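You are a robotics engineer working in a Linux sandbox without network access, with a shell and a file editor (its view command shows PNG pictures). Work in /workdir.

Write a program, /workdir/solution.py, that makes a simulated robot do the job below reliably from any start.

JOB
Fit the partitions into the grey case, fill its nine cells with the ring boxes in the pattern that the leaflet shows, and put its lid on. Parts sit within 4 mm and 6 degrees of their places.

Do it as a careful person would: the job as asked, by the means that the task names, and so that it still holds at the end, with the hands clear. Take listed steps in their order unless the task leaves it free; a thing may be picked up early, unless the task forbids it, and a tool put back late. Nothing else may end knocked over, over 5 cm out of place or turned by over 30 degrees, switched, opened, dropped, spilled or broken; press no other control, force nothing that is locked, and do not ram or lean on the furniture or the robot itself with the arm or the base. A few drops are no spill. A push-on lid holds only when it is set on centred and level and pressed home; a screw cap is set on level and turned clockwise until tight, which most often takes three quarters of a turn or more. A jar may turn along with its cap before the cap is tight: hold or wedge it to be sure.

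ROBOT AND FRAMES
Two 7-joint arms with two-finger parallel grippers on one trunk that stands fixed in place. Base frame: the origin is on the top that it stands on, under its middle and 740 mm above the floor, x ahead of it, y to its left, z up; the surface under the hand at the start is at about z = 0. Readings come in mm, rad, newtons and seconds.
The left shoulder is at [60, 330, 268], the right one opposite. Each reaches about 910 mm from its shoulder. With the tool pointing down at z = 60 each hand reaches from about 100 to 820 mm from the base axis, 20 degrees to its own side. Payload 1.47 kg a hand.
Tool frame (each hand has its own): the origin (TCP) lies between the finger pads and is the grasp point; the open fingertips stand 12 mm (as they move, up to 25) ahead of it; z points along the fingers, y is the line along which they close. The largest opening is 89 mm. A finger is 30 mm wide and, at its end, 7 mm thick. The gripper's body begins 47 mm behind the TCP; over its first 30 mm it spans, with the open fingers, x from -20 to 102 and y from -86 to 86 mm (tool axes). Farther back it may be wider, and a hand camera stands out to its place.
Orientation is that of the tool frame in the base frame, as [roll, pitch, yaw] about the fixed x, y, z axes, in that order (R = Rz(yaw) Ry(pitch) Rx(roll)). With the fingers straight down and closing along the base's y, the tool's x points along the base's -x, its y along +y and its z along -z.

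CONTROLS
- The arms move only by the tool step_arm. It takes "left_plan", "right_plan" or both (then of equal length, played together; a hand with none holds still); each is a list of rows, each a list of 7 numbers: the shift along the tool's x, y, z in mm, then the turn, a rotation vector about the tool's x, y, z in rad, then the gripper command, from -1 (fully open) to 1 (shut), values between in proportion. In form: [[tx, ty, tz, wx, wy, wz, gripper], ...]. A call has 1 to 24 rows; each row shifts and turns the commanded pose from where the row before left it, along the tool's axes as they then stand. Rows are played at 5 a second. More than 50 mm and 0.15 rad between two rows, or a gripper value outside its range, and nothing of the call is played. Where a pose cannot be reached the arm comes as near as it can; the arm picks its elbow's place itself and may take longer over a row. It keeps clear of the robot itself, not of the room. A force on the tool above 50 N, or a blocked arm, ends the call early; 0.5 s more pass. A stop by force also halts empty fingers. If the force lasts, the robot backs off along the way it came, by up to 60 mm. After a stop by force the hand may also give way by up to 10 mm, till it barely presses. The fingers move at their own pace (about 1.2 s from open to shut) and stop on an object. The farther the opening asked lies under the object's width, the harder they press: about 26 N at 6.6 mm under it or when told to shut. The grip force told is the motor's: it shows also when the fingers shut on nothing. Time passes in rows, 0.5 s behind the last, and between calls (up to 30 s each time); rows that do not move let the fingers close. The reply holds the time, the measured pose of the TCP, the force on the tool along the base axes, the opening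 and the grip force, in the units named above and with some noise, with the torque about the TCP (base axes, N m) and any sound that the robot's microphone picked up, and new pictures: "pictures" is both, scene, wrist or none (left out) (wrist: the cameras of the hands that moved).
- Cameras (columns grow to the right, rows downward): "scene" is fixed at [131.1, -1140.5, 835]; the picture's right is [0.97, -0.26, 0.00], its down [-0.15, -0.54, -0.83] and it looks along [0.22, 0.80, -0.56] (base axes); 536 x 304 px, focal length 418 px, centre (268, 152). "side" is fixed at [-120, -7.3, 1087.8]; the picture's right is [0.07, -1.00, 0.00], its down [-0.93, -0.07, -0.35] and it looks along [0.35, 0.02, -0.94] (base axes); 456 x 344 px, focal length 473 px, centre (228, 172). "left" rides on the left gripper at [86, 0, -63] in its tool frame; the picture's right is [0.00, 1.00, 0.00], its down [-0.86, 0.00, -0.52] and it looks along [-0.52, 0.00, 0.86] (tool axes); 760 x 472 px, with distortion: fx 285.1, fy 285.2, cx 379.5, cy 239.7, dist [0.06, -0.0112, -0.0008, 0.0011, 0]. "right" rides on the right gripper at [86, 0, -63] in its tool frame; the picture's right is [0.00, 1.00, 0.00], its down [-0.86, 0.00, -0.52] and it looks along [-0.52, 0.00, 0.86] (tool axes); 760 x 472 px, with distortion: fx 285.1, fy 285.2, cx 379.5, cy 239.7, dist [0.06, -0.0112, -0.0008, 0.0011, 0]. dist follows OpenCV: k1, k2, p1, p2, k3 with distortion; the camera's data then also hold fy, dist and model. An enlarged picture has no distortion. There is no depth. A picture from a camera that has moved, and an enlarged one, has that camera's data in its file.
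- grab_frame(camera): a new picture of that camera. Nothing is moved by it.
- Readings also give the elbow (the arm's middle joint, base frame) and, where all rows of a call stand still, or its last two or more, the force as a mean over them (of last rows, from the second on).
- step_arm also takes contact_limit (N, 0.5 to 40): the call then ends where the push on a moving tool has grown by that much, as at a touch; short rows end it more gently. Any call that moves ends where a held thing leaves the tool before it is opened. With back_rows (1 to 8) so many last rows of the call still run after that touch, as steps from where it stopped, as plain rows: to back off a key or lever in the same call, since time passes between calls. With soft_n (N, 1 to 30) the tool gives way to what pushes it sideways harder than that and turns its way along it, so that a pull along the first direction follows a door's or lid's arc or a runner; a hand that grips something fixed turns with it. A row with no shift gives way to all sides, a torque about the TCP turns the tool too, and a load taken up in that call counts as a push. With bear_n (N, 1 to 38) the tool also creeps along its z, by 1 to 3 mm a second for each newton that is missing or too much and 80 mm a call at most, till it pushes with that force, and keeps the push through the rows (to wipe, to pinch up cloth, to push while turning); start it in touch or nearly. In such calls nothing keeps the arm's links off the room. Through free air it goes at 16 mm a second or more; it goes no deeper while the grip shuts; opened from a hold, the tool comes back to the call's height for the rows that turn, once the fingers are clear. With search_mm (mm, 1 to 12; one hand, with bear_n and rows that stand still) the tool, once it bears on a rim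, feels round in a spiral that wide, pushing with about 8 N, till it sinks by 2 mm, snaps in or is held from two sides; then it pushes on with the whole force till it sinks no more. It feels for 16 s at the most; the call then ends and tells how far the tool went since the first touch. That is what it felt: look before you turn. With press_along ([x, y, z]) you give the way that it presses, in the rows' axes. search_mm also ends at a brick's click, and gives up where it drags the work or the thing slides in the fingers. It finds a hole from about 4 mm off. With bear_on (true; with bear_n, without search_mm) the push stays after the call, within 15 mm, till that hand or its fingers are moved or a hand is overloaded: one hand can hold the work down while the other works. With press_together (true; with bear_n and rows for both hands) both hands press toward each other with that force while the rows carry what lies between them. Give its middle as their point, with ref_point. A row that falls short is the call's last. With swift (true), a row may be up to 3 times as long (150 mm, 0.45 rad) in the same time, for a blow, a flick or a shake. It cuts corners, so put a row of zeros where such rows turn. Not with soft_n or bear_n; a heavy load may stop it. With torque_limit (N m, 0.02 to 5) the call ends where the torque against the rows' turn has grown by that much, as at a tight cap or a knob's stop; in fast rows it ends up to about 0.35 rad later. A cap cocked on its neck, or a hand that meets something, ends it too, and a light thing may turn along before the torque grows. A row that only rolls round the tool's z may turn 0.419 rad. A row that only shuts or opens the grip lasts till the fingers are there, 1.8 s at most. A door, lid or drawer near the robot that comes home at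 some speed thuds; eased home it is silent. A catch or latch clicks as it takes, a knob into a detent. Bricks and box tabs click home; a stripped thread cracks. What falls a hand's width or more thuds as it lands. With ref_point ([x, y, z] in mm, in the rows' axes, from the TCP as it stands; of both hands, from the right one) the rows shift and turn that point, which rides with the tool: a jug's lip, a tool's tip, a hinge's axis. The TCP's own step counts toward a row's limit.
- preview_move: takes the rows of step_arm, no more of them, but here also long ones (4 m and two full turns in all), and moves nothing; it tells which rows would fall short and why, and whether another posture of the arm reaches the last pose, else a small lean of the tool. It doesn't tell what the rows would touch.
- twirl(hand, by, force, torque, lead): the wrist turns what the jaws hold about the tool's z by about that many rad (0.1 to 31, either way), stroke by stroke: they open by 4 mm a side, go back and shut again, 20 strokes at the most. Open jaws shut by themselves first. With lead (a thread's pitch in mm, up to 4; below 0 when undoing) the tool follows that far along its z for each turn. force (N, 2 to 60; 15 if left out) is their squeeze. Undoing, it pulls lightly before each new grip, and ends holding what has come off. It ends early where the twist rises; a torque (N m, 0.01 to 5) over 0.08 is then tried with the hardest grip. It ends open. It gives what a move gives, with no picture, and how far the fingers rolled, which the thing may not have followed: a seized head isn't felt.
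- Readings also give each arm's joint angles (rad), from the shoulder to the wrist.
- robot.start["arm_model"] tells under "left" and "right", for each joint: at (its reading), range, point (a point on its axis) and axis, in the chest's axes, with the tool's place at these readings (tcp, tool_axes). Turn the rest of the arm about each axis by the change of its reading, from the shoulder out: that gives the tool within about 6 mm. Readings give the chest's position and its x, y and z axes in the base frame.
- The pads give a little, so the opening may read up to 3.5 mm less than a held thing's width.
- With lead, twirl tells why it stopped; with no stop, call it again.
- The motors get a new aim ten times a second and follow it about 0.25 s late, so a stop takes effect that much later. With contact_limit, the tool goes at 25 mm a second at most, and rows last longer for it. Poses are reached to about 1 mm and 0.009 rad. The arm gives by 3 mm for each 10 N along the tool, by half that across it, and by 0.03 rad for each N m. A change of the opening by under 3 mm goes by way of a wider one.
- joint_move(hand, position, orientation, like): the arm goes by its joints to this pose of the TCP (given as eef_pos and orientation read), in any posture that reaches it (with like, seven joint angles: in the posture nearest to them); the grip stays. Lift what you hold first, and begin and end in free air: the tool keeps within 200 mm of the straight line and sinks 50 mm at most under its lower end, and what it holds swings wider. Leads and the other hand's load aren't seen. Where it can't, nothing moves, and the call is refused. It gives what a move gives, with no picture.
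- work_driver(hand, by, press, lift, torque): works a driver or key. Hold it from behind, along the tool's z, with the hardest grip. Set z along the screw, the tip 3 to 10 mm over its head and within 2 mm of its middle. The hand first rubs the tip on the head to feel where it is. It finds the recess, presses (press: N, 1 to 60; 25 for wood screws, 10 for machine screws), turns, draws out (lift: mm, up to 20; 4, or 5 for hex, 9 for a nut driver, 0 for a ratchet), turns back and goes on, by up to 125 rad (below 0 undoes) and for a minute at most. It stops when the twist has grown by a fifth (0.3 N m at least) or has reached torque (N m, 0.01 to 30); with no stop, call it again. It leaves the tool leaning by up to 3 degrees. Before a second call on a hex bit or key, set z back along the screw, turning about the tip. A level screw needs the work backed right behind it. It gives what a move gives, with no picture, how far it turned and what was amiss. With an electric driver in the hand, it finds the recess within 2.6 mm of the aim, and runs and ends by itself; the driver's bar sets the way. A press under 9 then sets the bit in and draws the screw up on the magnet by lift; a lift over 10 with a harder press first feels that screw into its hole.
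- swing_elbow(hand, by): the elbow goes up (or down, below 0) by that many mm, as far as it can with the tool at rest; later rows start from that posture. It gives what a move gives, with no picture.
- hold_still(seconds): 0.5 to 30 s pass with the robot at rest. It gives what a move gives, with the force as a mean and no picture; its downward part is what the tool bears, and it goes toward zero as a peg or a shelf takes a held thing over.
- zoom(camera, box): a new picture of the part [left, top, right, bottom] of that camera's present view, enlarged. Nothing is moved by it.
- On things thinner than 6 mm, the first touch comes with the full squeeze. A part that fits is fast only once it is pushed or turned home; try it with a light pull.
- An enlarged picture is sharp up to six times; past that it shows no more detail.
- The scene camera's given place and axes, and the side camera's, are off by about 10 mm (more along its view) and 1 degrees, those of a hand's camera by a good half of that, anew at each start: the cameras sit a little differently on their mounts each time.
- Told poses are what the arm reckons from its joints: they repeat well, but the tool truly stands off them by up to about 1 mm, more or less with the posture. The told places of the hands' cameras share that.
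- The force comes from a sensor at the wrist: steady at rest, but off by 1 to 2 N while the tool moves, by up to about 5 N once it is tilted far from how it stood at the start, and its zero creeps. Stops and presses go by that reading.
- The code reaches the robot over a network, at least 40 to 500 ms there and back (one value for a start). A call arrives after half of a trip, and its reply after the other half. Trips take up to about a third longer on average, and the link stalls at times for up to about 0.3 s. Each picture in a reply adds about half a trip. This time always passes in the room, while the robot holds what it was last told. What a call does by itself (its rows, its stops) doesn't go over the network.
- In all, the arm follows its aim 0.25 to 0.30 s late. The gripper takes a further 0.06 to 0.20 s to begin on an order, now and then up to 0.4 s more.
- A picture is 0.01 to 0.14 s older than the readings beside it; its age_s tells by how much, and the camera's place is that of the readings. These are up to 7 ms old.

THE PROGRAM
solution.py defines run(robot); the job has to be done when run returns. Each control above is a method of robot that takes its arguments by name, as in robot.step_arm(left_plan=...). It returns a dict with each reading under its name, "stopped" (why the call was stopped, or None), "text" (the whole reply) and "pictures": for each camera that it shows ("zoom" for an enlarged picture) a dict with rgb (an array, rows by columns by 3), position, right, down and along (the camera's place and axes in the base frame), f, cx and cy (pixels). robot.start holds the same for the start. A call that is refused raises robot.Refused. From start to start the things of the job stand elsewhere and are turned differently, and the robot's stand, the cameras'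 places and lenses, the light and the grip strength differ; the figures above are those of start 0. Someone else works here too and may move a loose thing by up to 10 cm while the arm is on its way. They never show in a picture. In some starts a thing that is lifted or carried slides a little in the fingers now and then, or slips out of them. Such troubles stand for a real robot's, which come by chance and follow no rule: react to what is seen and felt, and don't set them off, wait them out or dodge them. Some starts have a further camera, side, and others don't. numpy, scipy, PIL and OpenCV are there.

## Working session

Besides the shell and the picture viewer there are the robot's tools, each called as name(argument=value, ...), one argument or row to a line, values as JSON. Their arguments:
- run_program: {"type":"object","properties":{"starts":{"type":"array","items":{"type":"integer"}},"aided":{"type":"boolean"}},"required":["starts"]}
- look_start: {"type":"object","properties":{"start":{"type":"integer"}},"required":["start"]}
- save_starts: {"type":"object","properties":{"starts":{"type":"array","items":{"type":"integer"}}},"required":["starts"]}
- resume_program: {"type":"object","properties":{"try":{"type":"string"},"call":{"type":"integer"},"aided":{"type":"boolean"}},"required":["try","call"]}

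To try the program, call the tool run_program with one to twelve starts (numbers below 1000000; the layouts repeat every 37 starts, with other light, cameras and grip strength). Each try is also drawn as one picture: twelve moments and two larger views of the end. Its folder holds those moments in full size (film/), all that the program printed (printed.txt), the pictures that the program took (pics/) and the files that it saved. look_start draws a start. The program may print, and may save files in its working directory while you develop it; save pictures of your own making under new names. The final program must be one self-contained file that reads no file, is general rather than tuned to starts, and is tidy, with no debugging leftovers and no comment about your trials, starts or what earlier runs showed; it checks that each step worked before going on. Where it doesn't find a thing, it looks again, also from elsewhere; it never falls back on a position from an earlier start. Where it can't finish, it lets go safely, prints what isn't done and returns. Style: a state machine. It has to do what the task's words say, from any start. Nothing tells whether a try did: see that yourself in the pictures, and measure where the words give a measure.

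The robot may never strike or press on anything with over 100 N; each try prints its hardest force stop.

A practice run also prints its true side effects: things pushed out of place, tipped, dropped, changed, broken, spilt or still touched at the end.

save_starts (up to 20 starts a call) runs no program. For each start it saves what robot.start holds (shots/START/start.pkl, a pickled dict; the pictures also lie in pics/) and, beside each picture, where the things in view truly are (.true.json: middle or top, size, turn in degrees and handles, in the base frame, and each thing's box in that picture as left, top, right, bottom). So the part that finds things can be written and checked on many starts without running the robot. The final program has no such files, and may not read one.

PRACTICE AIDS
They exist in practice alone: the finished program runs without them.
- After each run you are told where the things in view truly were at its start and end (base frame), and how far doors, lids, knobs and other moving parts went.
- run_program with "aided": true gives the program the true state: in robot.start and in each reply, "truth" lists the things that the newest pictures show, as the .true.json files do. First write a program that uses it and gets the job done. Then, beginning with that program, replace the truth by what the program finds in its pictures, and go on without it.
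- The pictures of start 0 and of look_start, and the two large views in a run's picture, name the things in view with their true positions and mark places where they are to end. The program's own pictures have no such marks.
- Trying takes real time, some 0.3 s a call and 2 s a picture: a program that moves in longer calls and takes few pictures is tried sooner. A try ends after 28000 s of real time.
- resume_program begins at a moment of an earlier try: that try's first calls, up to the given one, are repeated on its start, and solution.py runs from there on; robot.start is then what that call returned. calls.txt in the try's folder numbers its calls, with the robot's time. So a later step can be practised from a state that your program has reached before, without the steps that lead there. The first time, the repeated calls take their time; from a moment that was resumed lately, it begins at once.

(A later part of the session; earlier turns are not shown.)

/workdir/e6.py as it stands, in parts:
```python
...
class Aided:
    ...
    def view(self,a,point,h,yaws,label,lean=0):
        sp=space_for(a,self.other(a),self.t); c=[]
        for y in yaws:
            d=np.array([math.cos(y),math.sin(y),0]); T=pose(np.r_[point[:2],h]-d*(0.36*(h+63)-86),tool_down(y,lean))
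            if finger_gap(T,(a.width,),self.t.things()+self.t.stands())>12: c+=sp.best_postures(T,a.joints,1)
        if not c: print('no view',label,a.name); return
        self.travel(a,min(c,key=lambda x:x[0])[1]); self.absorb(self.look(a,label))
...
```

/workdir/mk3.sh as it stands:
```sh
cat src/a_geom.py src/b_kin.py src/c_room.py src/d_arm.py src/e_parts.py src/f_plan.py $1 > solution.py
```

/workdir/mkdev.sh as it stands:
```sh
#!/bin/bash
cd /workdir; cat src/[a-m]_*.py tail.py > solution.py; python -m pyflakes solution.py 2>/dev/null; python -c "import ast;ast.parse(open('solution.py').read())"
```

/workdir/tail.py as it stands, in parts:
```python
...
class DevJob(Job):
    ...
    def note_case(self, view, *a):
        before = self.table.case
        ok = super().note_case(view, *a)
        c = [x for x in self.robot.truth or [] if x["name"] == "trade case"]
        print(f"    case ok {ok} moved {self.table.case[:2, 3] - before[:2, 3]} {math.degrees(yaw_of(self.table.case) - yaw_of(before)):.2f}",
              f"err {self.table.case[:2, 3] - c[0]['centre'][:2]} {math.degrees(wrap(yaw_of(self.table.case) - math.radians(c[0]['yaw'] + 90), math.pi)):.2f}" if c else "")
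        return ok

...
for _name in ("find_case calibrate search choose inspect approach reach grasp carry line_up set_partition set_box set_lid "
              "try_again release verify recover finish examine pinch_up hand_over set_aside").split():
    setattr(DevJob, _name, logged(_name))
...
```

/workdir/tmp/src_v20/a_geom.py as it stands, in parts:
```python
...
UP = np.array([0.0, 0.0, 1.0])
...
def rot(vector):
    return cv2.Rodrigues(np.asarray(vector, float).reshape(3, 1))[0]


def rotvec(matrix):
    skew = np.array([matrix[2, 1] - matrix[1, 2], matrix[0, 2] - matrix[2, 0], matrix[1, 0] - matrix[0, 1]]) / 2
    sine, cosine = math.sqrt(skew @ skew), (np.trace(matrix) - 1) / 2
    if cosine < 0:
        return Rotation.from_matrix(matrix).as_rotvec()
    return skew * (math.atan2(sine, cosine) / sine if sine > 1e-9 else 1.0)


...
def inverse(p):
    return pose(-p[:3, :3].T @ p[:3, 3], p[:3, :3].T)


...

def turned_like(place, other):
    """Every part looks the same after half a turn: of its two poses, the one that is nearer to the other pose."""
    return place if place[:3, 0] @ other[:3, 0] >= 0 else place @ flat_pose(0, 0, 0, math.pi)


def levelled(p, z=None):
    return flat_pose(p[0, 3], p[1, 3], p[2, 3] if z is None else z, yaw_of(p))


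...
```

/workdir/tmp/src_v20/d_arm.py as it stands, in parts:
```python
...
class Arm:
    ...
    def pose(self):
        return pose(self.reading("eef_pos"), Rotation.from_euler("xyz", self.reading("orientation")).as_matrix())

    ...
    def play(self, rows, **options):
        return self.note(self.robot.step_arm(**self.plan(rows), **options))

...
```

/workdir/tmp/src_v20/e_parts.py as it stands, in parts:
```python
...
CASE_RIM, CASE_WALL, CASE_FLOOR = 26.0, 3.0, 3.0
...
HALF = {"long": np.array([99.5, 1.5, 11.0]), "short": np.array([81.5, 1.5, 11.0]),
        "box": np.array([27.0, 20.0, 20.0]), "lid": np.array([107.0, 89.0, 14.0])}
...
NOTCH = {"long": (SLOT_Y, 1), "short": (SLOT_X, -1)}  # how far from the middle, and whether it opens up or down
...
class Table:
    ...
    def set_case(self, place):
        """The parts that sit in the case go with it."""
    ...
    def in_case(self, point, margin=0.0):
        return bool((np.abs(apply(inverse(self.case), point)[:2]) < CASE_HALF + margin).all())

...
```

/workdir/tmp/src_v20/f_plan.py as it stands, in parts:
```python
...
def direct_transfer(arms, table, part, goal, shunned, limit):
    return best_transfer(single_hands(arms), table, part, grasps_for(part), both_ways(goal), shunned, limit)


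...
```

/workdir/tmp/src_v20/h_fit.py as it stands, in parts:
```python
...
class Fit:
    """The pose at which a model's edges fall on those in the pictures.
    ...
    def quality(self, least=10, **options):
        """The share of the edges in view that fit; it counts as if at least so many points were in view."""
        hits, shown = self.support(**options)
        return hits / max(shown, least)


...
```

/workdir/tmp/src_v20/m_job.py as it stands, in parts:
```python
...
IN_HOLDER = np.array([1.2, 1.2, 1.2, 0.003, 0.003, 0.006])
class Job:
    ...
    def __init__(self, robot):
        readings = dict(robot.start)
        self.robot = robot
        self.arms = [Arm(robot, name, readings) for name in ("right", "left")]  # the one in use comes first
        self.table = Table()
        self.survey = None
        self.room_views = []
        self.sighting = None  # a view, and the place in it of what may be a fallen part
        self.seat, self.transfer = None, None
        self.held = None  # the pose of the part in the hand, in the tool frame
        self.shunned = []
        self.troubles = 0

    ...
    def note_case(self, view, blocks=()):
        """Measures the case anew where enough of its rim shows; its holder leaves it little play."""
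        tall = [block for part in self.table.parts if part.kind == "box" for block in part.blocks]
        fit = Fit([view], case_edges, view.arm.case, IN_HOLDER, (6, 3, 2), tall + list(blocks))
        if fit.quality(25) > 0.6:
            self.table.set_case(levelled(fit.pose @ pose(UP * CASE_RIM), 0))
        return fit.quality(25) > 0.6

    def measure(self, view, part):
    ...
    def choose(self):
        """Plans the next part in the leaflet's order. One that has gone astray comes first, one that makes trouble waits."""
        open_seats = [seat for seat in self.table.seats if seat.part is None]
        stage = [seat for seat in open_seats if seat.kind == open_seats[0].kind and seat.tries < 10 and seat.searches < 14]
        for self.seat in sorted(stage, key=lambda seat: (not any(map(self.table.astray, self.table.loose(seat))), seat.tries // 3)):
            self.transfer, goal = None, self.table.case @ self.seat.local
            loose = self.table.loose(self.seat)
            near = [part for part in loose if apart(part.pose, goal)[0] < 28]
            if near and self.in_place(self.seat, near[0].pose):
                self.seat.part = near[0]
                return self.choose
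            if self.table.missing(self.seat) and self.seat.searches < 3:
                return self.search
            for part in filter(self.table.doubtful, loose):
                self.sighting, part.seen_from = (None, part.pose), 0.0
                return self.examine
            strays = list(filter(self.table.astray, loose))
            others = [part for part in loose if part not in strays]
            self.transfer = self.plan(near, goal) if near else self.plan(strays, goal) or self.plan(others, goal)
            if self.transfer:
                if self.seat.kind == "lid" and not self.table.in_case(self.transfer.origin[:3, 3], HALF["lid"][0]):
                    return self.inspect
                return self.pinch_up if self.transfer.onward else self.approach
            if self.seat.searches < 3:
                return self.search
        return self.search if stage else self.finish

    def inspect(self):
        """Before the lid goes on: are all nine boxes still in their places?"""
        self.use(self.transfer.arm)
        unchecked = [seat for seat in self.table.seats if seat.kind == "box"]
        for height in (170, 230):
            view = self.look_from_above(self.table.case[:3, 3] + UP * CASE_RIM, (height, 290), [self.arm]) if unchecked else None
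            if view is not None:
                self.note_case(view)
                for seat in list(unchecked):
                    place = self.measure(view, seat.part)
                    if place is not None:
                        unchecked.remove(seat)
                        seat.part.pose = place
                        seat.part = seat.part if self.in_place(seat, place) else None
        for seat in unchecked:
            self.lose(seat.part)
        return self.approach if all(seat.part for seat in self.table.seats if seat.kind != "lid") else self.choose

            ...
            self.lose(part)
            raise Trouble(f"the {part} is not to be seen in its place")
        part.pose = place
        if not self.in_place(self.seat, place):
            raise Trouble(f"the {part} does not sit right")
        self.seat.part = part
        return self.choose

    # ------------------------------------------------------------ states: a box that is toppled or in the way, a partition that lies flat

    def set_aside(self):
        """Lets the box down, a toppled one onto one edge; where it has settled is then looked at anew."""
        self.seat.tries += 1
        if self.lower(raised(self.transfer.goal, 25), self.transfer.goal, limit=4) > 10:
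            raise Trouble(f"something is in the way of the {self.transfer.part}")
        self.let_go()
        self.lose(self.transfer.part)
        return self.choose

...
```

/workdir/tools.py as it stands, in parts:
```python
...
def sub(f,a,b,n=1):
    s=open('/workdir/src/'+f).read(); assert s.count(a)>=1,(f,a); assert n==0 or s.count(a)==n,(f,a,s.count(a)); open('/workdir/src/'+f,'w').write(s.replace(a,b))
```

```bash
cd /workdir && cat src/k_flat.py src/k_loose.py; cat tools.py | head -40
```

```text
# ---------------------------------------------------------------- finding partitions and the lid

LID_FRAME, RIBBON_HALF = 16.5, 7.0
LIT_CARD = mix(1, 0, -0.6)


def any_card(rgb):
    return np.minimum(rgb[..., 0] - rgb[..., 2], 40) * share(rgb, "card", "cream")


def fit_partition(view, kind, start, loose):
    """The pose of a partition that is seen from near, or None: first across, then along by an end that is in view."""
    half = HALF[kind]
    model = functools.partial(outline, half, any_card)
    fit = Fit([view], model, start, np.r_[0, loose[1:]], (22, 10, 5))
    eye = apply(inverse(fit.pose), view.eye)[0]
    shifts = np.arange(-20, 20, 0.5)
    for end in np.sign([eye, -eye]) if loose[0] else ():
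        line = [(end * (half[0] + shift), 0, half[2] * np.sign(half[0] - end * eye)) for shift in shifts]
        colours, clear = view.sample(apply(fit.pose, line))
        shift = shifts[np.cumsum((any_card(colours) - 10) * clear).argmax()]
        if clear[np.abs(shifts) < 4].all() and clear[np.abs(shifts - shift) < 2].all():
            if abs(shift) > 18:
                return None
            fit = Fit([view], model, fit.pose @ pose((end * shift, 0, 0)), loose, (5, 3))
            break
    return fit.pose if fit.quality(20, within=2) > 0.6 else None


def fit_seated_partition(view, kind, seat):
    """The pose of a partition in its slots, seen from the side; either end may have stayed up on the rim."""
    half = HALF[kind]
    slope = math.asin((CASE_RIM - CASE_FLOOR) / (2 * half[0]))
    starts = [seat @ pose(UP * half[0] * abs(math.sin(angle)), rot((0, angle, 0))) for angle in (0, slope, -slope)]
    fits = [Fit([view], functools.partial(outline, half, any_card), start, (1, 0.5, 3, 0, 0.03, 0.003), (6, 3)) for start in starts]
    best = max(fits, key=lambda fit: fit.quality(30))
    return best.pose if best.quality(30) > 0.5 else None


def card_lines(view, sheet, level):
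    """Thin lines of card at the height of a partition's top, as (score, kind, pose of the partition)."""
    bright, card = sheet.layers([view], level + HALF["long"][2], LIT_CARD, lambda rgb: share(rgb, "card", "cream"))
    ridge = cv2.morphologyEx(cv2.GaussianBlur(bright, (0, 0), 0.6), cv2.MORPH_TOPHAT, np.ones((7, 7))) * card
    lines = cv2.HoughLines((ridge > 9).astype(np.uint8), 1, math.pi / 360, int(90 / sheet.step))
    along = np.arange(-np.hypot(*ridge.shape), np.hypot(*ridge.shape), 0.5)
    for distance, angle in [] if lines is None else lines[:150, 0]:
        cells = np.outer(along, (-math.sin(angle), math.cos(angle))) + distance * np.array([math.cos(angle), math.sin(angle)])
        profile = cv2.remap(ridge, cells[None].astype(np.float32), None, cv2.INTER_LINEAR)[0]
        profile = np.minimum(profile, 10) + 0.05 * profile - 5
        for kind in ("long", "short"):
            score = np.convolve(profile, np.ones(int(4 * HALF[kind][0] / sheet.step)), "same") * sheet.step / 2
            column, row = cells[score.argmax()]
            yield score.max(), kind, flat_pose(*sheet.points[0, 0] + (row * sheet.step, column * sheet.step, level), -angle)


def find_partitions(view, sheet, level):
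    """Upright partitions, with their middle at that level, that are seen steeply and with both ends free."""
    parts, tried = [], []
    for score, kind, place in sorted(card_lines(view, sheet, level), key=lambda line: -line[0]):
        if score < 500 or any((np.abs(apply(inverse(other), place[:3, 3])[:2]) < (120, 14)).all() for other in tried):
            continue
        tried.append(place)
        beyond = apply(place, [(side * (HALF[kind][0] + gap), 0, HALF[kind][2]) for side in (1, -1) for gap in (0, 7, 14)])
        if view.sample(beyond)[1].all() and view.steepness(beyond).min() > 0.5 and view.steepness(place[:3, 3]) > 0.8:
            fit = Fit([view], lambda eye: ring(rectangle(*HALF[kind]), LIT_CARD), place, (5, 3, 0, 0, 0, 0.03), (5, 3, 2))
            if fit.quality(66, within=2) > 0.6:
                parts.append(Part(kind, fit.pose))
    return parts


@functools.cache
def lid_top():
    half = HALF["lid"]
    edges = ring(rectangle(*half), None, spacing=7) + ring(rectangle(*(half - (LID_FRAME, LID_FRAME, 0))), None, spacing=7)
    for side, end in itertools.product((1, -1), repeat=2):
        edges.append(Edge((side * RIBBON_HALF, end * 25, half[2]), (side * RIBBON_HALF, end * half[1], half[2]),
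                          (side, 0, 0), mix(1, -1, 0), spacing=4))
    return edges + [Edge((-RIBBON_HALF, end * half[1], half[2]), (RIBBON_HALF, end * half[1], half[2]), (0, end, 0),
                         mix(1, -1, 0), spacing=3) for end in (1, -1)]


def fit_lid(view, start, loose, reaches=(20, 12, 6, 3, 2)):
    """The lid's pose, or None. One frame width along the ribbon the edges fit nearly as well, so those poses are tried too."""
    fits = [Fit([view], lambda eye: lid_top(), start, loose, reaches)]
    fits += [Fit([view], lambda eye: lid_top(), fits[0].pose @ pose((0, shift, 0)), loose, (5, 3, 2))
             for shift in (LID_FRAME, -LID_FRAME)]
    best = max(fits, key=lambda fit: fit.quality(150))
    return best.pose if best.quality(150) > 0.6 else None


def lid_spots(view, sheet, level):
    """Where the lid may lie, bow up, with its middle near that level: a red ribbon across a grey frame."""
    half = HALF["lid"]
    red, grey = sheet.layers([view], level + half[2], lambda rgb: share(rgb, "red"), signed(lambda rgb: share(rgb, "grey")))
    patches = [(red, 1.0, [(0, 0, RIBBON_HALF, half[1])]),
               (red, -1.0, [(side * 22, end * 60, 6, 28) for side in (1, -1) for end in (1, -1)]),
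               (grey, 0.5, frame_patch(half[0] - LID_FRAME, half[1] - LID_FRAME, LID_FRAME))]
    return [raised(place, level) for _, place in sheet.match(patches, np.radians(np.arange(0, 180, 4)), 0.65, 150)[:2]]


def find_lid(view, sheet, level):
    for place in lid_spots(view, sheet, level):
        place = fit_lid(view, place, (8, 8, 5, 0.02, 0.02, 0.06), (10, 6, 3, 2))
        if place is not None:
            return [Part("lid", place)]
    return []


# ---------------------------------------------------------------- finding parts that have fallen

TABLE_BACK = -20.0
BOX_SEAM = 4.0
LID_LEANING = 36.0  # the height of its middle when it has come down on the packed case with one side


def surface(part):
    return of(part.colour) if part.kind == "box" else any_card


def known_blocks(table):
    return [(place, half + 2) for part in table.parts for place, half in part.blocks] + table.stands()


def case_walls(table):
    return tray_blocks(table.case, CASE_HALF, CASE_WALL, CASE_RIM)


def spot_fallen(view, table, part):
    """The rough place of a patch of the part's colour and size that no known part explains, or None."""
    if part.kind == "lid":
        return next(iter(lid_spots(view, sheet_under([view], 4.0, 400), LID_LEANING)), None)
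    sheet, (length, narrow, wide) = sheet_under([view], 2.0, 300), part.half
    own, = sheet.layers([view], 0, lambda rgb: surface(part)(rgb) > 20)
    own *= ~hidden(view.eye, sheet.points.reshape(-1, 3), known_blocks(table)).reshape(own.shape)
    own *= (sheet.points[..., 1] > table.fence - 30) & (sheet.points[..., 0] > TABLE_BACK)
    rim = 14 if part.kind == "box" else 8
    patches = [(own, 0.8, [(0, 0, length - 4, narrow)]), (own, 0.2, [(0, 0, length, wide)]),
               (own, -0.8, frame_patch(length + rim, wide + rim, 8))]
    found = sheet.match(patches, np.radians(np.arange(0, 180, 3)), 0.42, 100)
    return found[0][1] if found else None


def notch_mark(view, part, place):
    """How well the picture agrees with this way up for a partition, which has its notches at one edge."""
    along, opens = NOTCH[part.kind]
    spots = [[(end * along, 0, edge * opens * depth) for end in (1, -1) for depth in (5, 7, 9)] for edge in (-1, 1)]
    return np.subtract(*any_card(view.sample(apply(place, spots))[0]).mean(1))


def top_mark(view, part, place):
    """How well the picture agrees with this way up for a box, which has a diamond on top and a seam round its upper half."""
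    eye, score = apply(inverse(place), view.eye), 0.0
    facing = np.abs(eye) - part.half > 0.2 * np.linalg.norm(eye)
    if facing[2] and eye[2] > 0:
        angles = np.linspace(0, 2 * math.pi, 12, endpoint=False)
        spots = [np.column_stack([radius * np.cos(angles), radius * np.sin(angles), np.full(12, part.half[2])]) for radius in (2, 10.5)]
        colours, clear = view.sample(apply(place, spots))
        score += clear.all() * (min(30, np.subtract(*np.median(ink(part.colour)(colours), 1))) - 4)
    for axis in np.flatnonzero(facing[:2]):
        across, along = np.eye(3)[[axis, 1 - axis]] * part.half
        line = np.sign(eye[axis]) * across + np.linspace(-0.7, 0.7, 20)[:, None] * along
        colours, clear = view.sample(apply(place, line + UP * (BOX_SEAM + np.arange(-4.5, 4.6, 0.5))[:, None, None]))
        shade = 100 * np.log(colours.sum(2) + 10).mean(1)
        score += clear.all() * np.clip((np.minimum(shade[:-10], shade[10:]) - shade[5:-5]).max() - 0.5, -0.5, 5)
    return score


def stencil(view, part):
    """The view with the part's colour made bright and all else dark; for a box, thin lines of that colour are left out."""
    level = surface(part)(view.rgb).astype(np.float32)
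    twin = copy.copy(view)
    twin.clear = view.clear
    twin.rgb = cv2.merge([cv2.morphologyEx(level, cv2.MORPH_OPEN, np.ones((3, 3) if part.kind == "box" else (1, 1)))] * 3)
    return twin


class Silhouette:
    """Scores poses of a block by how much unexplained area of its colour, less other area, it covers in a view."""

    CORNERS = np.array(list(itertools.product((-1, 1), repeat=3)))
    FACES = np.array([(0, 1, 3, 2), (4, 6, 7, 5), (0, 4, 5, 1), (2, 3, 7, 6), (0, 2, 6, 4), (1, 5, 7, 3)])

    def __init__(self, view, table, part):
        self.view, self.half = view, part.half
        own = np.clip(view.rgb[..., 0] / 20 - 1, -1, 1) * view.clear
        others = [(other.pose, other.half + 2, str(other) != str(part)) for other in table.parts]
        for place, half, unlike in others + [(*wall, True) for wall in case_walls(table)]:
            covered = np.zeros(own.shape, np.uint8)
            corners = view.pixels(apply(place, self.CORNERS * half))
            cv2.fillConvexPoly(covered, cv2.convexHull(corners.astype(np.int32)), 1)
            own[covered > 0] = np.maximum(own[covered > 0], -0.15) * unlike
        self.sums = np.cumsum(own, 1, np.float32)

    def scores(self, centres, turned):
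        """The sum over each face that is turned to the camera is taken along the face's border."""
        corners = self.view.pixels(centres[:, None] + self.CORNERS * self.half @ turned.transpose(0, 2, 1))
        start = corners[:, self.FACES].astype(np.float32)
        run = np.roll(start, -1, 2) - start
        count = 5 + int(self.half.max() / 10)
        border = start[..., None, :] + run[..., None, :] * ((np.arange(count, dtype=np.float32) + 0.5) / count)[:, None]
        sums = cv2.remap(self.sums, border.reshape(len(centres), -1, 2), None, cv2.INTER_LINEAR, borderMode=cv2.BORDER_REPLICATE)
        faces = (sums.reshape(border.shape[:-1]).mean(3) * run[..., 1]).sum(2)
        facing = ((start[..., 0] + run[..., 0] / 2) * run[..., 1]).sum(2) < 0
        return -(faces * facing).sum(1)


def likely_poses(views, table, part, rough):
    """Poses that suit the views, the best first: many are tried at random, and the best of them are bettered step by step."""
    silhouettes, dice = [Silhouette(view, table, part) for view in views], np.random.default_rng(0)

    def scores(centres, turned):
        centres[:, 2] = np.maximum(centres[:, 2], np.abs(turned[:, 2]) @ part.half - 1)
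        return sum(silhouette.scores(centres, turned) for silhouette in silhouettes)

    count, kept = 4000, 24
    centres = np.array([place_on_level(views[0], rough, z) for z in dice.uniform(0, 70, count)]) + dice.normal(0, 10, (count, 3))
    spread = 3.0 if part.kind == "box" else 0.08
    turned = rough[:3, :3] @ Rotation.from_euler("xyz", dice.normal(0, (3.0, spread, spread), (count, 3))).as_matrix()
    best = np.argsort(-scores(centres, turned))[:kept]
    for size in np.geomspace(8, 0.8, 18):
        steps = dice.normal(0, size, (kept, 40, 6)) * dice.random((kept, 40, 1)) * (np.arange(40) > 0)[:, None]
        levers = np.hypot(np.roll(part.half, 1), np.roll(part.half, 2))
        centres = (centres[best, None] + steps[..., :3]).reshape(-1, 3)
        turned = np.repeat(turned[best], 40, 0) @ Rotation.from_rotvec(steps[..., 3:].reshape(-1, 3) / levers).as_matrix()
        score = scores(centres, turned)
        best = score.reshape(kept, 40).argmax(1) + 40 * np.arange(kept)
    return [pose(centres[i], turned[i]) for i in best[np.argsort(-score[best])]]


def fit_leaning_lid(views, rough):
    """The pose of a lid that may rest on other things with any side or corner; or None."""
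    starts = [flat_pose(*place_on_level(views[0], rough, LID_LEANING + rise), yaw_of(rough) + turn)
              for rise in (-16, 0, 18) for turn in (-0.1, 0, 0.1)]
    fits = [Fit(views, lambda eye: lid_top(), start, (10, 10, 10, 0.1, 0.1, 0.08), (20, 12, 6, 3, 2)) for start in starts]
    best = max(fits, key=lambda fit: fit.quality(300))
    return best.pose if best.quality(300) > 0.55 else None


def fit_fallen(views, table, part, rough):
    """The pose of a part that may lie in any way, from its outline in several views; or None."""
    if part.kind == "lid":
        return fit_leaning_lid(views, rough)
    model, stencils = functools.partial(outline, part.half, mix(1, 0, 0)), [stencil(view, part) for view in views]
    loose = (4, 4, 4, 0.15, 0.15, 0.15) if part.kind == "box" else (6, 4, 4, 0.3, 0.05, 0.05)
    fits = [Fit(stencils, model, start, loose, (12, 8, 4, 2), known_blocks(table) + case_walls(table))
            for start in likely_poses(stencils, table, part, rough)[:8]]
    best = max(fits, key=lambda fit: fit.quality(60, within=1))
    if best.quality(60, within=2) < 0.55:
        return None
    rolled = [best.pose @ pose(matrix=rot((turn * math.pi / 2, 0, 0))) for turn in range(0, 4, 1 if part.kind == "box" else 2)]
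    if part.kind != "box" and abs(best.pose[2, 2]) > 0.85:
        upright = min(rolled, key=tilt_of)
        roll = math.atan2(upright[2, 1], upright[2, 2])
        return upright @ pose(matrix=rot((-roll if abs(roll) < 0.12 else 0, 0, 0)))
    mark = top_mark if part.kind == "box" else notch_mark
    return max(rolled, key=lambda place: sum(mark(view, part, place) for view in views))
import pickle, json, glob, numpy as np, cv2
def load(i):
    s=pickle.load(open(f'/workdir/shots/{i}/start.pkl','rb'))
    th={}
    T=[]
    for f in glob.glob(f'/workdir/shots/{i}/pics/*.true.json'):
        for t in json.load(open(f))['things']:
            k=(t['name'],tuple(t['centre']))
            if k not in th:
                th[k]=t; T.append(t)
    return s,T
def save(name,rgb):
    cv2.imwrite('/workdir/tmp/'+name, cv2.cvtColor(np.ascontiguousarray(rgb),cv2.COLOR_RGB2BGR))
def proj(cam,P):
    P=np.asarray(P,float); d=P-np.asarray(cam['position'])
    z=d@np.asarray(cam['along']); z=np.where(z<1,np.nan,z)
    x=d@np.asarray(cam['right'])/z; y=d@np.asarray(cam['down'])/z
    if 'dist' in cam:
        k1,k2,p1,p2,k3=cam['dist']; r2=x*x+y*y; r2=np.where(r2>3.2,np.nan,r2); k=1+k1*r2+k2*r2**2+k3*r2**3
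        x,y=x*k+2*p1*x*y+p2*(r2+2*x*x), y*k+p1*(r2+2*y*y)+2*p2*x*y
    return np.stack([cam['f']*x+cam['cx'],cam.get('fy',cam['f'])*y+cam['cy']],-1)
def warp(cam,O,U,V,w,h):
    u,v=np.meshgrid(np.arange(w),np.arange(h))
    P=np.asarray(O)+u[...,None]*np.asarray(U)+v[...,None]*np.asarray(V)
    q=np.nan_to_num(proj(cam,P),nan=-10).astype(np.float32)
    return cv2.remap(cam['rgb'],q[...,0],q[...,1],cv2.INTER_CUBIC)
def pic(path):
    c=json.load(open(path+'.json')); c['rgb']=cv2.cvtColor(cv2.imread(path+'.png'),cv2.COLOR_BGR2RGB)
    for k in ('position','right','down','along'): c[k]=np.array(c[k])
    return c
def runlog(run):
    import os
    d='/workdir/runs/'+run
    L=pickle.load(open(d+'/log.pkl','rb'))
    F=[(f[:-5],json.load(open(f))) for f in sorted(glob.glob(d+'/pics/*.json')) if 'true' not in f and not os.path.basename(f).startswith('000')]
    F=[f for f in F if 'zoom' not in f[0]]
    assert len(F)==len(L),(len(F),len(L))
    for r,(f,j) in zip(L,F): r['file']=f
    return L
def src(*names,g=None):
```

```bash
cd /workdir && python - <<'EOF'
from tools import sub
sub('a_geom','''def turned_like(place, other):''','''def toward(a, b, fraction):
    step = inverse(a) @ b
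    return a @ pose(step[:3, 3] * fraction, rot(rotvec(step[:3, :3]) * fraction))


def turned_like(place, other):''')
sub('m_job','''        """Measures the case anew where enough of its rim shows; its holder leaves it little play."""
        tall = [block for part in self.table.parts if part.kind == "box" for block in part.blocks]
        fit = Fit([view], case_edges, view.arm.case, IN_HOLDER, (6, 3, 2), tall + list(blocks))
        if fit.quality(25) > 0.6:
            self.table.set_case(levelled(fit.pose @ pose(UP * CASE_RIM), 0))
        return fit.quality(25) > 0.6
''','''        """Measures the case anew; its holder leaves it little play. Once boxes hide the rim, a view counts half."""
        arm, tall = view.arm, [block for part in self.table.parts if part.kind == "box" for block in part.blocks]
        fit = Fit([view], case_edges, arm.case, IN_HOLDER, (6, 3, 2), tall + list(blocks))
        if fit.quality(25) > 0.6:
            arm.case = toward(arm.case, levelled(fit.pose @ pose(UP * CASE_RIM), 0), 1 if self.seat.kind in NOTCH else 0.5)
        self.table.set_case(arm.case)
''')
sub('m_job','''                if self.seat.kind == "lid" and not self.table.in_case(self.transfer.origin[:3, 3], HALF["lid"][0]):
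                    return self.inspect
                return self.pinch_up if self.transfer.onward else self.approach
''','''                return self.clear_lid if self.seat.kind == "lid" else self.pinch_up if self.transfer.onward else self.approach
''')
sub('m_job','''    def inspect(self):
''','''    def clear_lid(self):
        """A lid that has come down on the case may have moved boxes, so it first goes back to where it lay."""
        lid = self.transfer.part
        if lid.pose[2, 3] < lid.half[2] + 5 or not self.table.in_case(lid.pose[:3, 3], lid.half[0]):
            self.lid_spot = lid.pose if self.lid_spot is None else self.lid_spot
            return self.inspect
        if self.lid_spot is not None and self.seat.tries < 6:
            back = direct_transfer(self.arms, self.table, lid, self.lid_spot, self.shunned, math.inf)
            if back:
                self.transfer, back.aside = back, True
        return self.approach

    def inspect(self):
''')
sub('m_job','''        self.shunned = []
''','''        self.lid_spot = None
        self.shunned = []
''')
sub('m_job','''"""Lets the box down, a toppled one onto one edge; where it has settled is then looked at anew."""''','''"""Lets the part down, a toppled box onto one edge; where it has settled is then looked at anew."""''')
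sub('m_job','''states: a box that is toppled or in the way, a partition that lies flat''','''states: a part that is toppled or in the way''')
s=open('tail.py').read()
s=s.replace('''        ok = super().note_case(view, *a)
''','''        old = view.arm.case
        super().note_case(view, *a)
        ok = view.arm.case is not old
''').replace("examine pinch_up hand_over set_aside","examine pinch_up hand_over set_aside clear_lid")
open('tail.py','w').write(s)
EOF
cat stage.py mkstage.sh; grep -n "arm.case" src/*.py
```

```text
# ---- practice scenes: let each part of the chosen kinds fall once
def staged_carry(self, plain=DevJob.carry):
    arm, part = self.arm, self.transfer.part
    if not hasattr(self, "dice"):
        self.dice, self.staged = np.random.default_rng(int(self.robot.start["pictures"]["left"]["rgb"].sum()) + SEED), []
        self.offset = self.dice.integers(3)
    if part.kind not in STAGE_KINDS or self.seat in self.staged or self.transfer.onward or self.transfer.aside:
        return plain(self)
    if part.kind == "box" and REACH > 100 and (self.table.seats.index(self.seat) + self.offset) % 3:
        return plain(self)
    self.staged.append(self.seat)
    d = self.dice
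    toward = (self.transfer.goal[:3, 3] - arm.aim[:3, 3]) * (1, 1, 0)
    shift = toward / max(1, np.linalg.norm(toward)) * d.uniform(0, REACH) + d.normal(0, 10, 3) * (1, 1, 0)
    turn = (d.uniform(-0.08, 0.08), 0, d.uniform(-0.25, 0.25))
    if part.kind == "box":
        turn = (d.choice((0, 0.8, -0.8)), 0, 0)
        turn = turn if turn[0] else (0, d.choice((0.9, -0.9)), 0)
        shift[2] = 15
    if part.kind == "lid":
        shift[:2] = toward[:2] * d.uniform(0.25, 0.6)
    if part.kind == "lid" and REACH > 100:
        plain(self)
        shift, turn = np.r_[-toward[:2] * d.uniform(0.05, 0.6), 20], (0, 0, d.uniform(-0.4, 0.4))
    if part.kind == "box" and REACH > 100:
        plain(self)
        shift, turn = np.r_[d.uniform(-40, 40, 2), 40], (0, d.uniform(-0.2, 0.2), d.uniform(-0.6, 0.6))
    target = shifted(arm.aim @ pose(matrix=rot(turn)), shift)
    joints = arm.chain.follow(arm.joints, target)
    if joints is None or space_for(arm, self.arms[1], self.table, without=part).slack(joints[None])[0, [0, 2, 4, 5, 6]].min() < -15:
        print("    STAGE skipped")
        return plain(self)
    arm.glide(target, step=15, contact_limit=6)
    arm.grip(self.transfer.grasp.width + 25)
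    self.robot.hold_still(seconds=1.0)
    arm.glide(raised(arm.aim, 20))
    arm.grip(0)
    print("    STAGED fall of", part, shift, np.degrees(turn))
    raise Trouble("staged")


DevJob.carry = staged_carry
#!/bin/bash
# mkstage.sh KINDS STOP REACH SEED
cd /workdir; ./mkdev.sh; cat stage.py >> solution.py; echo "STAGE_KINDS, STOP_AFTER, REACH, SEED = $1, $2, $3, $4" >> solution.py
src/m_job.py:127:        fit = Fit([view], case_edges, view.arm.case, IN_HOLDER, (6, 3, 2), tall + list(blocks))
src/m_job.py:250:                    arm.case = joint.poseTraceback (most recent call last):
  File "<stdin>", line 2, in <module>
  File "/workdir/tools.py", line 44, in sub
    s=open('/workdir/src/'+f).read(); assert s.count(a)>=1,(f,a); assert n==0 or s.count(a)==n,(f,a,s.count(a)); open('/workdir/src/'+f,'w').write(s.replace(a,b))
      ~~~~^^^^^^^^^^^^^^^^^^^
FileNotFoundError: [Errno 2] No such file or directory: '/workdir/src/a_geom'
```

```bash
cd /workdir && python - <<'EOF'
from tools import sub
sub('a_geom.py','''def turned_like(place, other):''','''def toward(a, b, fraction):
    step = inverse(a) @ b
    return a @ pose(step[:3, 3] * fraction, rot(rotvec(step[:3, :3]) * fraction))


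def turned_like(place, other):''')
M='m_job.py'
sub(M,'''        """Measures the case anew where enough of its rim shows; its holder leaves it little play."""
        tall = [block for part in self.table.parts if part.kind == "box" for block in part.blocks]
        fit = Fit([view], case_edges, view.arm.case, IN_HOLDER, (6, 3, 2), tall + list(blocks))
        if fit.quality(25) > 0.6:
            self.table.set_case(levelled(fit.pose @ pose(UP * CASE_RIM), 0))
        return fit.quality(25) > 0.6
''','''        """Measures the case anew; its holder leaves it little play. Once boxes hide the rim, a view counts half."""
        arm, tall = view.arm, [block for part in self.table.parts if part.kind == "box" for block in part.blocks]
        fit = Fit([view], case_edges, arm.case, IN_HOLDER, (6, 3, 2), tall + list(blocks))
        if fit.quality(25) > 0.6:
            arm.case = toward(arm.case, levelled(fit.pose @ pose(UP * CASE_RIM), 0), 1 if self.seat.kind in NOTCH else 0.5)
        self.table.set_case(arm.case)
''')
sub(M,'''                if self.seat.kind == "lid" and not self.table.in_case(self.transfer.origin[:3, 3], HALF["lid"][0]):
                    return self.inspect
                return self.pinch_up if self.transfer.onward else self.approach
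''','''                return self.clear_lid if self.seat.kind == "lid" else self.pinch_up if self.transfer.onward else self.approach
''')
sub(M,'''    def inspect(self):
''','''    def clear_lid(self):
        """A lid that has come down on the case may have moved boxes, so it first goes back to where it lay."""
        lid = self.transfer.part
        if lid.pose[2, 3] < lid.half[2] + 5 or not self.table.in_case(lid.pose[:3, 3], lid.half[0]):
            self.lid_spot = lid.pose if self.lid_spot is None else self.lid_spot
            return self.inspect
        if self.lid_spot is not None and self.seat.tries < 6:
            back = direct_transfer(self.arms, self.table, lid, self.lid_spot, self.shunned, math.inf)
            if back:
                self.transfer, back.aside = back, True
        return self.approach

    def inspect(self):
''')
sub(M,'''        self.shunned = []
''','''        self.lid_spot = None
        self.shunned = []
''')
sub(M,'''"""Lets the box down, a toppled one onto one edge; where it has settled is then looked at anew."""''','''"""Lets the part down, a toppled box onto one edge; where it has settled is then looked at anew."""''')
sub(M,'''states: a box that is toppled or in the way, a partition that lies flat''','''states: a part that is toppled or in the way''')
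s=open('tail.py').read()
s=s.replace('''        ok = super().note_case(view, *a)
''','''        old = view.arm.case
        super().note_case(view, *a)
        ok = view.arm.case is not old
''').replace("examine pinch_up hand_over set_aside","examine pinch_up hand_over set_aside clear_lid")
open('tail.py','w').write(s)
EOF
grep -n "arm.case" src/*.py; ./mkstage.sh '("lid",)' 99 200 0
```

```text
src/m_job.py:128:        fit = Fit([view], case_edges, arm.case, IN_HOLDER, (6, 3, 2), tall + list(blocks))
src/m_job.py:130:            arm.case = toward(arm.case, levelled(fit.pose @ pose(UP * CASE_RIM), 0), 1 if self.seat.kind in NOTCH else 0.5)
src/m_job.py:131:        self.table.set_case(arm.case)
src/m_job.py:251:                    arm.case = joint.pose
```

run_program(
  starts=[12,32,33,34,35,36],
  aided=true,
)

```text
start 12: the program ran to its end; ended at 585 s after 294 calls; force stops 0; side effects: none; picture: runs/042_start12/film.png
truly, at the start (base frame, mm): long partition middle [229.0, -365.0, 17.0], turned -90.0 degrees; short partition middle [297.0, -365.0, 17.0], turned -90.0 degrees; long partition middle [263.0, -365.0, 17.0], turned -90.0 degrees; short partition middle [330.0, -357.0, 17.0], turned -90.0 degrees; red ring box middle [224.0, 170.0, 20.0], turned 179.0 degrees; green ring box middle [440.0, 251.0, 20.0], turned -159.0 degrees; blue ring box middle [265.0, 52.0, 20.0], turned -164.0 degrees; cream ring box middle [356.0, 181.0, 20.0], turned -145.0 degrees; yellow ring box middle [345.0, 95.0, 20.0], turned 8.0 degrees; cream ring box middle [121.0, 243.0, 20.0], turned -179.0 degrees; blue ring box middle [122.0, -44.0, 20.0], turned -61.0 degrees; green ring box middle [206.0, -146.0, 20.0], turned -134.0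 degrees; red ring box middle [399.0, 326.0, 20.0], turned 81.0 degrees; window lid middle [530.0, -424.0, 24.0], turned -63.0 degrees; case leaflet middle [588.0, -36.0, 133.0], turned -84.0 degrees; trade case middle [365.0, -110.0, 13.0], turned -90.0 degrees
truly, at the end (base frame, mm): long partition middle [336.0, -110.0, 14.0], turned -90.0 degrees; short partition middle [364.0, -145.0, 14.0], turned 0.0 degrees; long partition middle [393.0, -110.0, 14.0], turned -90.0 degrees; short partition middle [364.0, -76.0, 14.0], turned 0.0 degrees; red ring box middle [420.0, -179.0, 23.0], turned 90.0 degrees; green ring box middle [419.0, -110.0, 23.0], turned 90.0 degrees; blue ring box middle [420.0, -43.0, 23.0], turned 90.0 degrees; cream ring box middle [363.0, -43.0, 23.0], turned -90.0 degrees; yellow ring box middle [364.0, -109.0, 23.0], turned -90.0 degrees; cream ring box middle [365.0, -180.0, 23.0], turned -90.0 degrees; blue ring box middle [308.0, -179.0, 23.0], turned -90.0 degrees; green ring box middle [308.0, -111.0, 23.0], turned -90.0 degrees; red ring box middle [307.0, -42.0, 23.0], turned -90.0 degrees; window lid middle [363.0, -109.0, 41.0], turned -90.0 degrees
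staged_carry: staged
The case is packed and its lid is on.
END t 585 calls 294 pics 71 cpu 55 box offs [1.1 2.1 0.5 2.1 1.8 1.8 2.1 1.1 0.5]

start 32: the program ran to its end; ended at 583 s after 299 calls; force stops 0; side effects: none; picture: runs/042_start32/film.png
truly, at the start (base frame, mm): long partition middle [179.0, -265.0, 17.0], turned -90.0 degrees; short partition middle [247.0, -265.0, 17.0], turned -90.0 degrees; long partition middle [213.0, -265.0, 17.0], turned -90.0 degrees; short partition middle [281.0, -265.0, 17.0], turned -90.0 degrees; red ring box middle [190.0, 233.0, 20.0], turned -5.0 degrees; green ring box middle [483.0, 352.0, 20.0], turned -81.0 degrees; blue ring box middle [120.0, 77.0, 20.0], turned 155.0 degrees; cream ring box middle [207.0, 312.0, 20.0], turned -28.0 degrees; yellow ring box middle [388.0, 182.0, 20.0], turned 39.0 degrees; cream ring box middle [329.0, 271.0, 20.0], turned 26.0 degrees; blue ring box middle [89.0, -85.0, 20.0], turned 65.0 degrees; green ring box middle [169.0, -118.0, 20.0], turned -71.0 degrees; red ring box middle [360.0, 419.0, 20.0], turned -151.0 degrees; window lid middle [447.0, -301.0, 24.0], turned -21.0 degrees; case leaflet middle [563.0, 72.0, 133.0], turned -90.0 degrees; trade case middle [315.0, -10.0, 13.0], turned -90.0 degrees
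truly, at the end (base frame, mm): long partition middle [287.0, -11.0, 14.0], turned -90.0 degrees; short partition middle [315.0, -45.0, 14.0], turned 0.0 degrees; long partition middle [343.0, -11.0, 14.0], turned -90.0 degrees; short partition middle [314.0, 23.0, 14.0], turned 0.0 degrees; red ring box middle [260.0, 58.0, 23.0], turned 90.0 degrees; green ring box middle [372.0, -10.0, 23.0], turned -90.0 degrees; blue ring box middle [258.0, -80.0, 23.0], turned 90.0 degrees; cream ring box middle [315.0, -79.0, 23.0], turned -90.0 degrees; yellow ring box middle [317.0, -11.0, 23.0], turned -90.0 degrees; cream ring box middle [317.0, 57.0, 23.0], turned -90.0 degrees; blue ring box middle [371.0, 55.0, 23.0], turned 90.0 degrees; green ring box middle [259.0, -12.0, 23.0], turned -90.0 degrees; red ring box middle [371.0, -80.0, 23.0], turned 90.0 degrees; window lid middle [316.0, -11.0, 41.0], turned 90.0 degrees
staged_carry: staged
The case is packed and its lid is on.
END t 583 calls 299 pics 71 cpu 56 box offs [2.  1.6 1.  2.2 1.2 0.2 1.6 1.2 1.2]

start 33: the program ran to its end; ended at 612 s after 300 calls; force stops 0; side effects: none; picture: runs/042_start33/film.png
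truly, at the start (base frame, mm): long partition middle [229.0, -315.0, 17.0], turned -90.0 degrees; short partition middle [297.0, -315.0, 17.0], turned -90.0 degrees; long partition middle [263.0, -315.0, 17.0], turned -90.0 degrees; short partition middle [331.0, -315.0, 17.0], turned -90.0 degrees; red ring box middle [430.0, 331.0, 20.0], turned 54.0 degrees; green ring box middle [260.0, 271.0, 20.0], turned 156.0 degrees; blue ring box middle [331.0, 193.0, 20.0], turned -167.0 degrees; cream ring box middle [128.0, 195.0, 20.0], turned 99.0 degrees; yellow ring box middle [420.0, 129.0, 20.0], turned -47.0 degrees; cream ring box middle [154.0, 30.0, 20.0], turned -22.0 degrees; blue ring box middle [347.0, 392.0, 20.0], turned 48.0 degrees; green ring box middle [174.0, -108.0, 20.0], turned -4.0 degrees; red ring box middle [205.0, 183.0, 20.0], turned -117.0 degrees; window lid middle [543.0, -376.0, 24.0], turned -112.0 degrees; case leaflet middle [599.0, 3.0, 133.0], turned -92.0 degrees; trade case middle [365.0, -60.0, 13.0], turned -90.0 degrees
truly, at the end (base frame, mm): long partition middle [337.0, -61.0, 14.0], turned -90.0 degrees; short partition middle [365.0, -27.0, 14.0], turned 0.0 degrees; long partition middle [393.0, -60.0, 14.0], turned -90.0 degrees; short partition middle [364.0, -94.0, 14.0], turned 0.0 degrees; red ring box middle [422.0, -131.0, 23.0], turned 90.0 degrees; green ring box middle [308.0, -63.0, 23.0], turned 90.0 degrees; blue ring box middle [421.0, 7.0, 23.0], turned 90.0 degrees; cream ring box middle [365.0, -128.0, 23.0], turned 90.0 degrees; yellow ring box middle [365.0, -61.0, 23.0], turned -90.0 degrees; cream ring box middle [366.0, 8.0, 23.0], turned -90.0 degrees; blue ring box middle [309.0, -130.0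, 23.0], turned -90.0 degrees; green ring box middle [421.0, -59.0, 23.0], turned 90.0 degrees; red ring box middle [309.0, 9.0, 23.0], turned -90.0 degrees; window lid middle [364.0, -61.0, 41.0], turned -90.0 degrees
staged_carry: staged
The case is packed and its lid is on.
END t 612 calls 300 pics 74 cpu 57 box offs [0.4 1.8 2.6 1.3 0.4 0.8 1.8 2.4 1.5]

start 34: the program ran to its end; ended at 389 s after 196 calls; force stops 0; side effects: none; picture: runs/042_start34/film.png
truly, at the start (base frame, mm): long partition middle [229.0, -315.0, 17.0], turned -90.0 degrees; short partition middle [297.0, -315.0, 17.0], turned -90.0 degrees; long partition middle [263.0, -315.0, 17.0], turned -90.0 degrees; short partition middle [331.0, -315.0, 17.0], turned -90.0 degrees; red ring box middle [281.0, 425.0, 20.0], turned 163.0 degrees; green ring box middle [460.0, 236.0, 20.0], turned -138.0 degrees; blue ring box middle [216.0, 113.0, 20.0], turned -23.0 degrees; cream ring box middle [265.0, 317.0, 20.0], turned -60.0 degrees; yellow ring box middle [365.0, 137.0, 20.0], turned -133.0 degrees; cream ring box middle [204.0, -81.0, 20.0], turned -142.0 degrees; blue ring box middle [472.0, 101.0, 20.0], turned -37.0 degrees; green ring box middle [110.0, 79.0, 20.0], turned 33.0 degrees; red ring box middle [406.0, 359.0, 20.0], turned 30.0 degrees; window lid middle [534.0, -371.0, 24.0], turned -169.0 degrees; trade case middle [365.0, -60.0, 13.0], turned -90.0 degrees; case leaflet middle [626.0, 18.0, 133.0], turned -90.0 degrees
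truly, at the end (base frame, mm): long partition middle [337.0, -61.0, 14.0], turned -90.0 degrees; short partition middle [307.0, -316.0, 17.0], turned -90.0 degrees; long partition middle [392.0, -60.0, 14.0], turned -90.0 degrees; short partition middle [331.0, -315.0, 17.0], turned -90.0 degrees; red ring box middle [281.0, 425.0, 20.0], turned 163.0 degrees; green ring box middle [460.0, 236.0, 20.0], turned -138.0 degrees; blue ring box middle [216.0, 113.0, 20.0], turned -23.0 degrees; cream ring box middle [265.0, 317.0, 20.0], turned -60.0 degrees; yellow ring box middle [365.0, 137.0, 20.0], turned -133.0 degrees; cream ring box middle [204.0, -81.0, 20.0], turned -142.0 degrees; blue ring box middle [472.0, 101.0, 20.0], turned -37.0 degrees; green ring box middle [110.0, 79.0, 20.0], turned 33.0 degrees; red ring box middle [406.0, 359.0, 20.0], turned 30.0 degrees; window lid middle [534.0, -371.0, 24.0], turned -169.0 degrees
grasp: the short partition is not between the fingers
grasp: the short partition is not between the fingers
search: no way was found for the right arm
search: no way was found for the left arm
Not done: short partition at (0, 34) in the case; short partition at (0, -34) in the case; blue ring box at (56, 68) in the case; green ring box at (5
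END t 389 calls 196 pics 50 cpu 80

start 35: the program ran to its end; ended at 692 s after 336 calls; force stops 0; side effects: none; picture: runs/042_start35/film.png
truly, at the start (base frame, mm): long partition middle [179.0, -265.0, 17.0], turned -90.0 degrees; short partition middle [247.0, -265.0, 17.0], turned -90.0 degrees; long partition middle [213.0, -265.0, 17.0], turned -90.0 degrees; short partition middle [281.0, -265.0, 17.0], turned -90.0 degrees; red ring box middle [367.0, 225.0, 20.0], turned -72.0 degrees; green ring box middle [265.0, 232.0, 20.0], turned -108.0 degrees; blue ring box middle [216.0, 148.0, 20.0], turned -137.0 degrees; cream ring box middle [430.0, 152.0, 20.0], turned -180.0 degrees; yellow ring box middle [206.0, 372.0, 20.0], turned 176.0 degrees; cream ring box middle [437.0, 40.0, 20.0], turned -88.0 degrees; blue ring box middle [110.0, 104.0, 20.0], turned -47.0 degrees; green ring box middle [130.0, 0.0, 20.0], turned -22.0 degrees; red ring box middle [42.0, 197.0, 20.0], turned 121.0 degrees; window lid middle [532.0, -319.0, 24.0], turned -125.0 degrees; case leaflet middle [574.0, 70.0, 133.0], turned -90.0 degrees; trade case middle [315.0, -10.0, 13.0], turned -90.0 degrees
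truly, at the end (base frame, mm): long partition middle [287.0, -9.0, 14.0], turned -90.0 degrees; short partition middle [314.0, -43.0, 14.0], turned 0.0 degrees; long partition middle [343.0, -9.0, 14.0], turned -90.0 degrees; short partition middle [314.0, 25.0, 14.0], turned 0.0 degrees; red ring box middle [372.0, -77.0, 23.0], turned -90.0 degrees; green ring box middle [259.0, -8.0, 23.0], turned -90.0 degrees; blue ring box middle [372.0, 59.0, 23.0], turned -90.0 degrees; cream ring box middle [315.0, 59.0, 23.0], turned -90.0 degrees; yellow ring box middle [316.0, -10.0, 23.0], turned 90.0 degrees; cream ring box middle [315.0, -77.0, 23.0], turned -89.0 degrees; blue ring box middle [257.0, -76.0, 23.0], turned -89.0 degrees; green ring box middle [373.0, -8.0, 23.0], turned 91.0 degrees; red ring box middle [258.0, 60.0, 23.0], turned -90.0 degrees; window lid middle [316.0, -8.0, 41.0], turned -90.0 degrees
verify: the green ring box does not sit right
staged_carry: staged
The case is packed and its lid is on.
END t 692 calls 336 pics 82 cpu 57 box offs [1.  3.2 1.  0.  2.2 1.  1.  1.4 1.4]

start 36: the program ran to its end; ended at 589 s after 287 calls; force stops 0; side effects: none; picture: runs/042_start36/film.png
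truly, at the start (base frame, mm): long partition middle [229.0, -315.0, 17.0], turned -90.0 degrees; short partition middle [297.0, -315.0, 17.0], turned -90.0 degrees; long partition middle [263.0, -315.0, 17.0], turned -90.0 degrees; short partition middle [331.0, -315.0, 17.0], turned -90.0 degrees; red ring box middle [185.0, 252.0, 20.0], turned -83.0 degrees; green ring box middle [463.0, 339.0, 20.0], turned 93.0 degrees; blue ring box middle [96.0, 37.0, 20.0], turned -92.0 degrees; cream ring box middle [95.0, 232.0, 20.0], turned 96.0 degrees; yellow ring box middle [300.0, 151.0, 20.0], turned -15.0 degrees; cream ring box middle [215.0, 149.0, 20.0], turned -4.0 degrees; blue ring box middle [430.0, 189.0, 20.0], turned 91.0 degrees; green ring box middle [202.0, 29.0, 20.0], turned -64.0 degrees; red ring box middle [281.0, 300.0, 20.0], turned 71.0 degrees; window lid middle [506.0, -340.0, 24.0], turned -151.0 degrees; case leaflet middle [622.0, 31.0, 133.0], turned -93.0 degrees; trade case middle [365.0, -60.0, 13.0], turned -90.0 degrees
truly, at the end (base frame, mm): long partition middle [337.0, -61.0, 14.0], turned -90.0 degrees; short partition middle [364.0, -27.0, 14.0], turned 0.0 degrees; long partition middle [392.0, -61.0, 14.0], turned -90.0 degrees; short partition middle [365.0, -95.0, 14.0], turned 0.0 degrees; red ring box middle [309.0, 9.0, 23.0], turned -90.0 degrees; green ring box middle [421.0, -62.0, 23.0], turned 90.0 degrees; blue ring box middle [310.0, -129.0, 23.0], turned -90.0 degrees; cream ring box middle [366.0, -129.0, 23.0], turned -90.0 degrees; yellow ring box middle [366.0, -60.0, 23.0], turned -90.0 degrees; cream ring box middle [366.0, 9.0, 23.0], turned -90.0 degrees; blue ring box middle [422.0, 7.0, 23.0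], turned 90.0 degrees; green ring box middle [310.0, -61.0, 23.0], turned -90.0 degrees; red ring box middle [422.0, -128.0, 23.0], turned 90.0 degrees; window lid middle [365.0, -60.0, 41.0], turned -90.0 degrees
staged_carry: staged
The case is packed and its lid is on.
END t 589 calls 287 pics 71 cpu 47 box offs [1.5 1.1 1.8 2.5 1.8 0.5 1.1 0.5 1.5]
```

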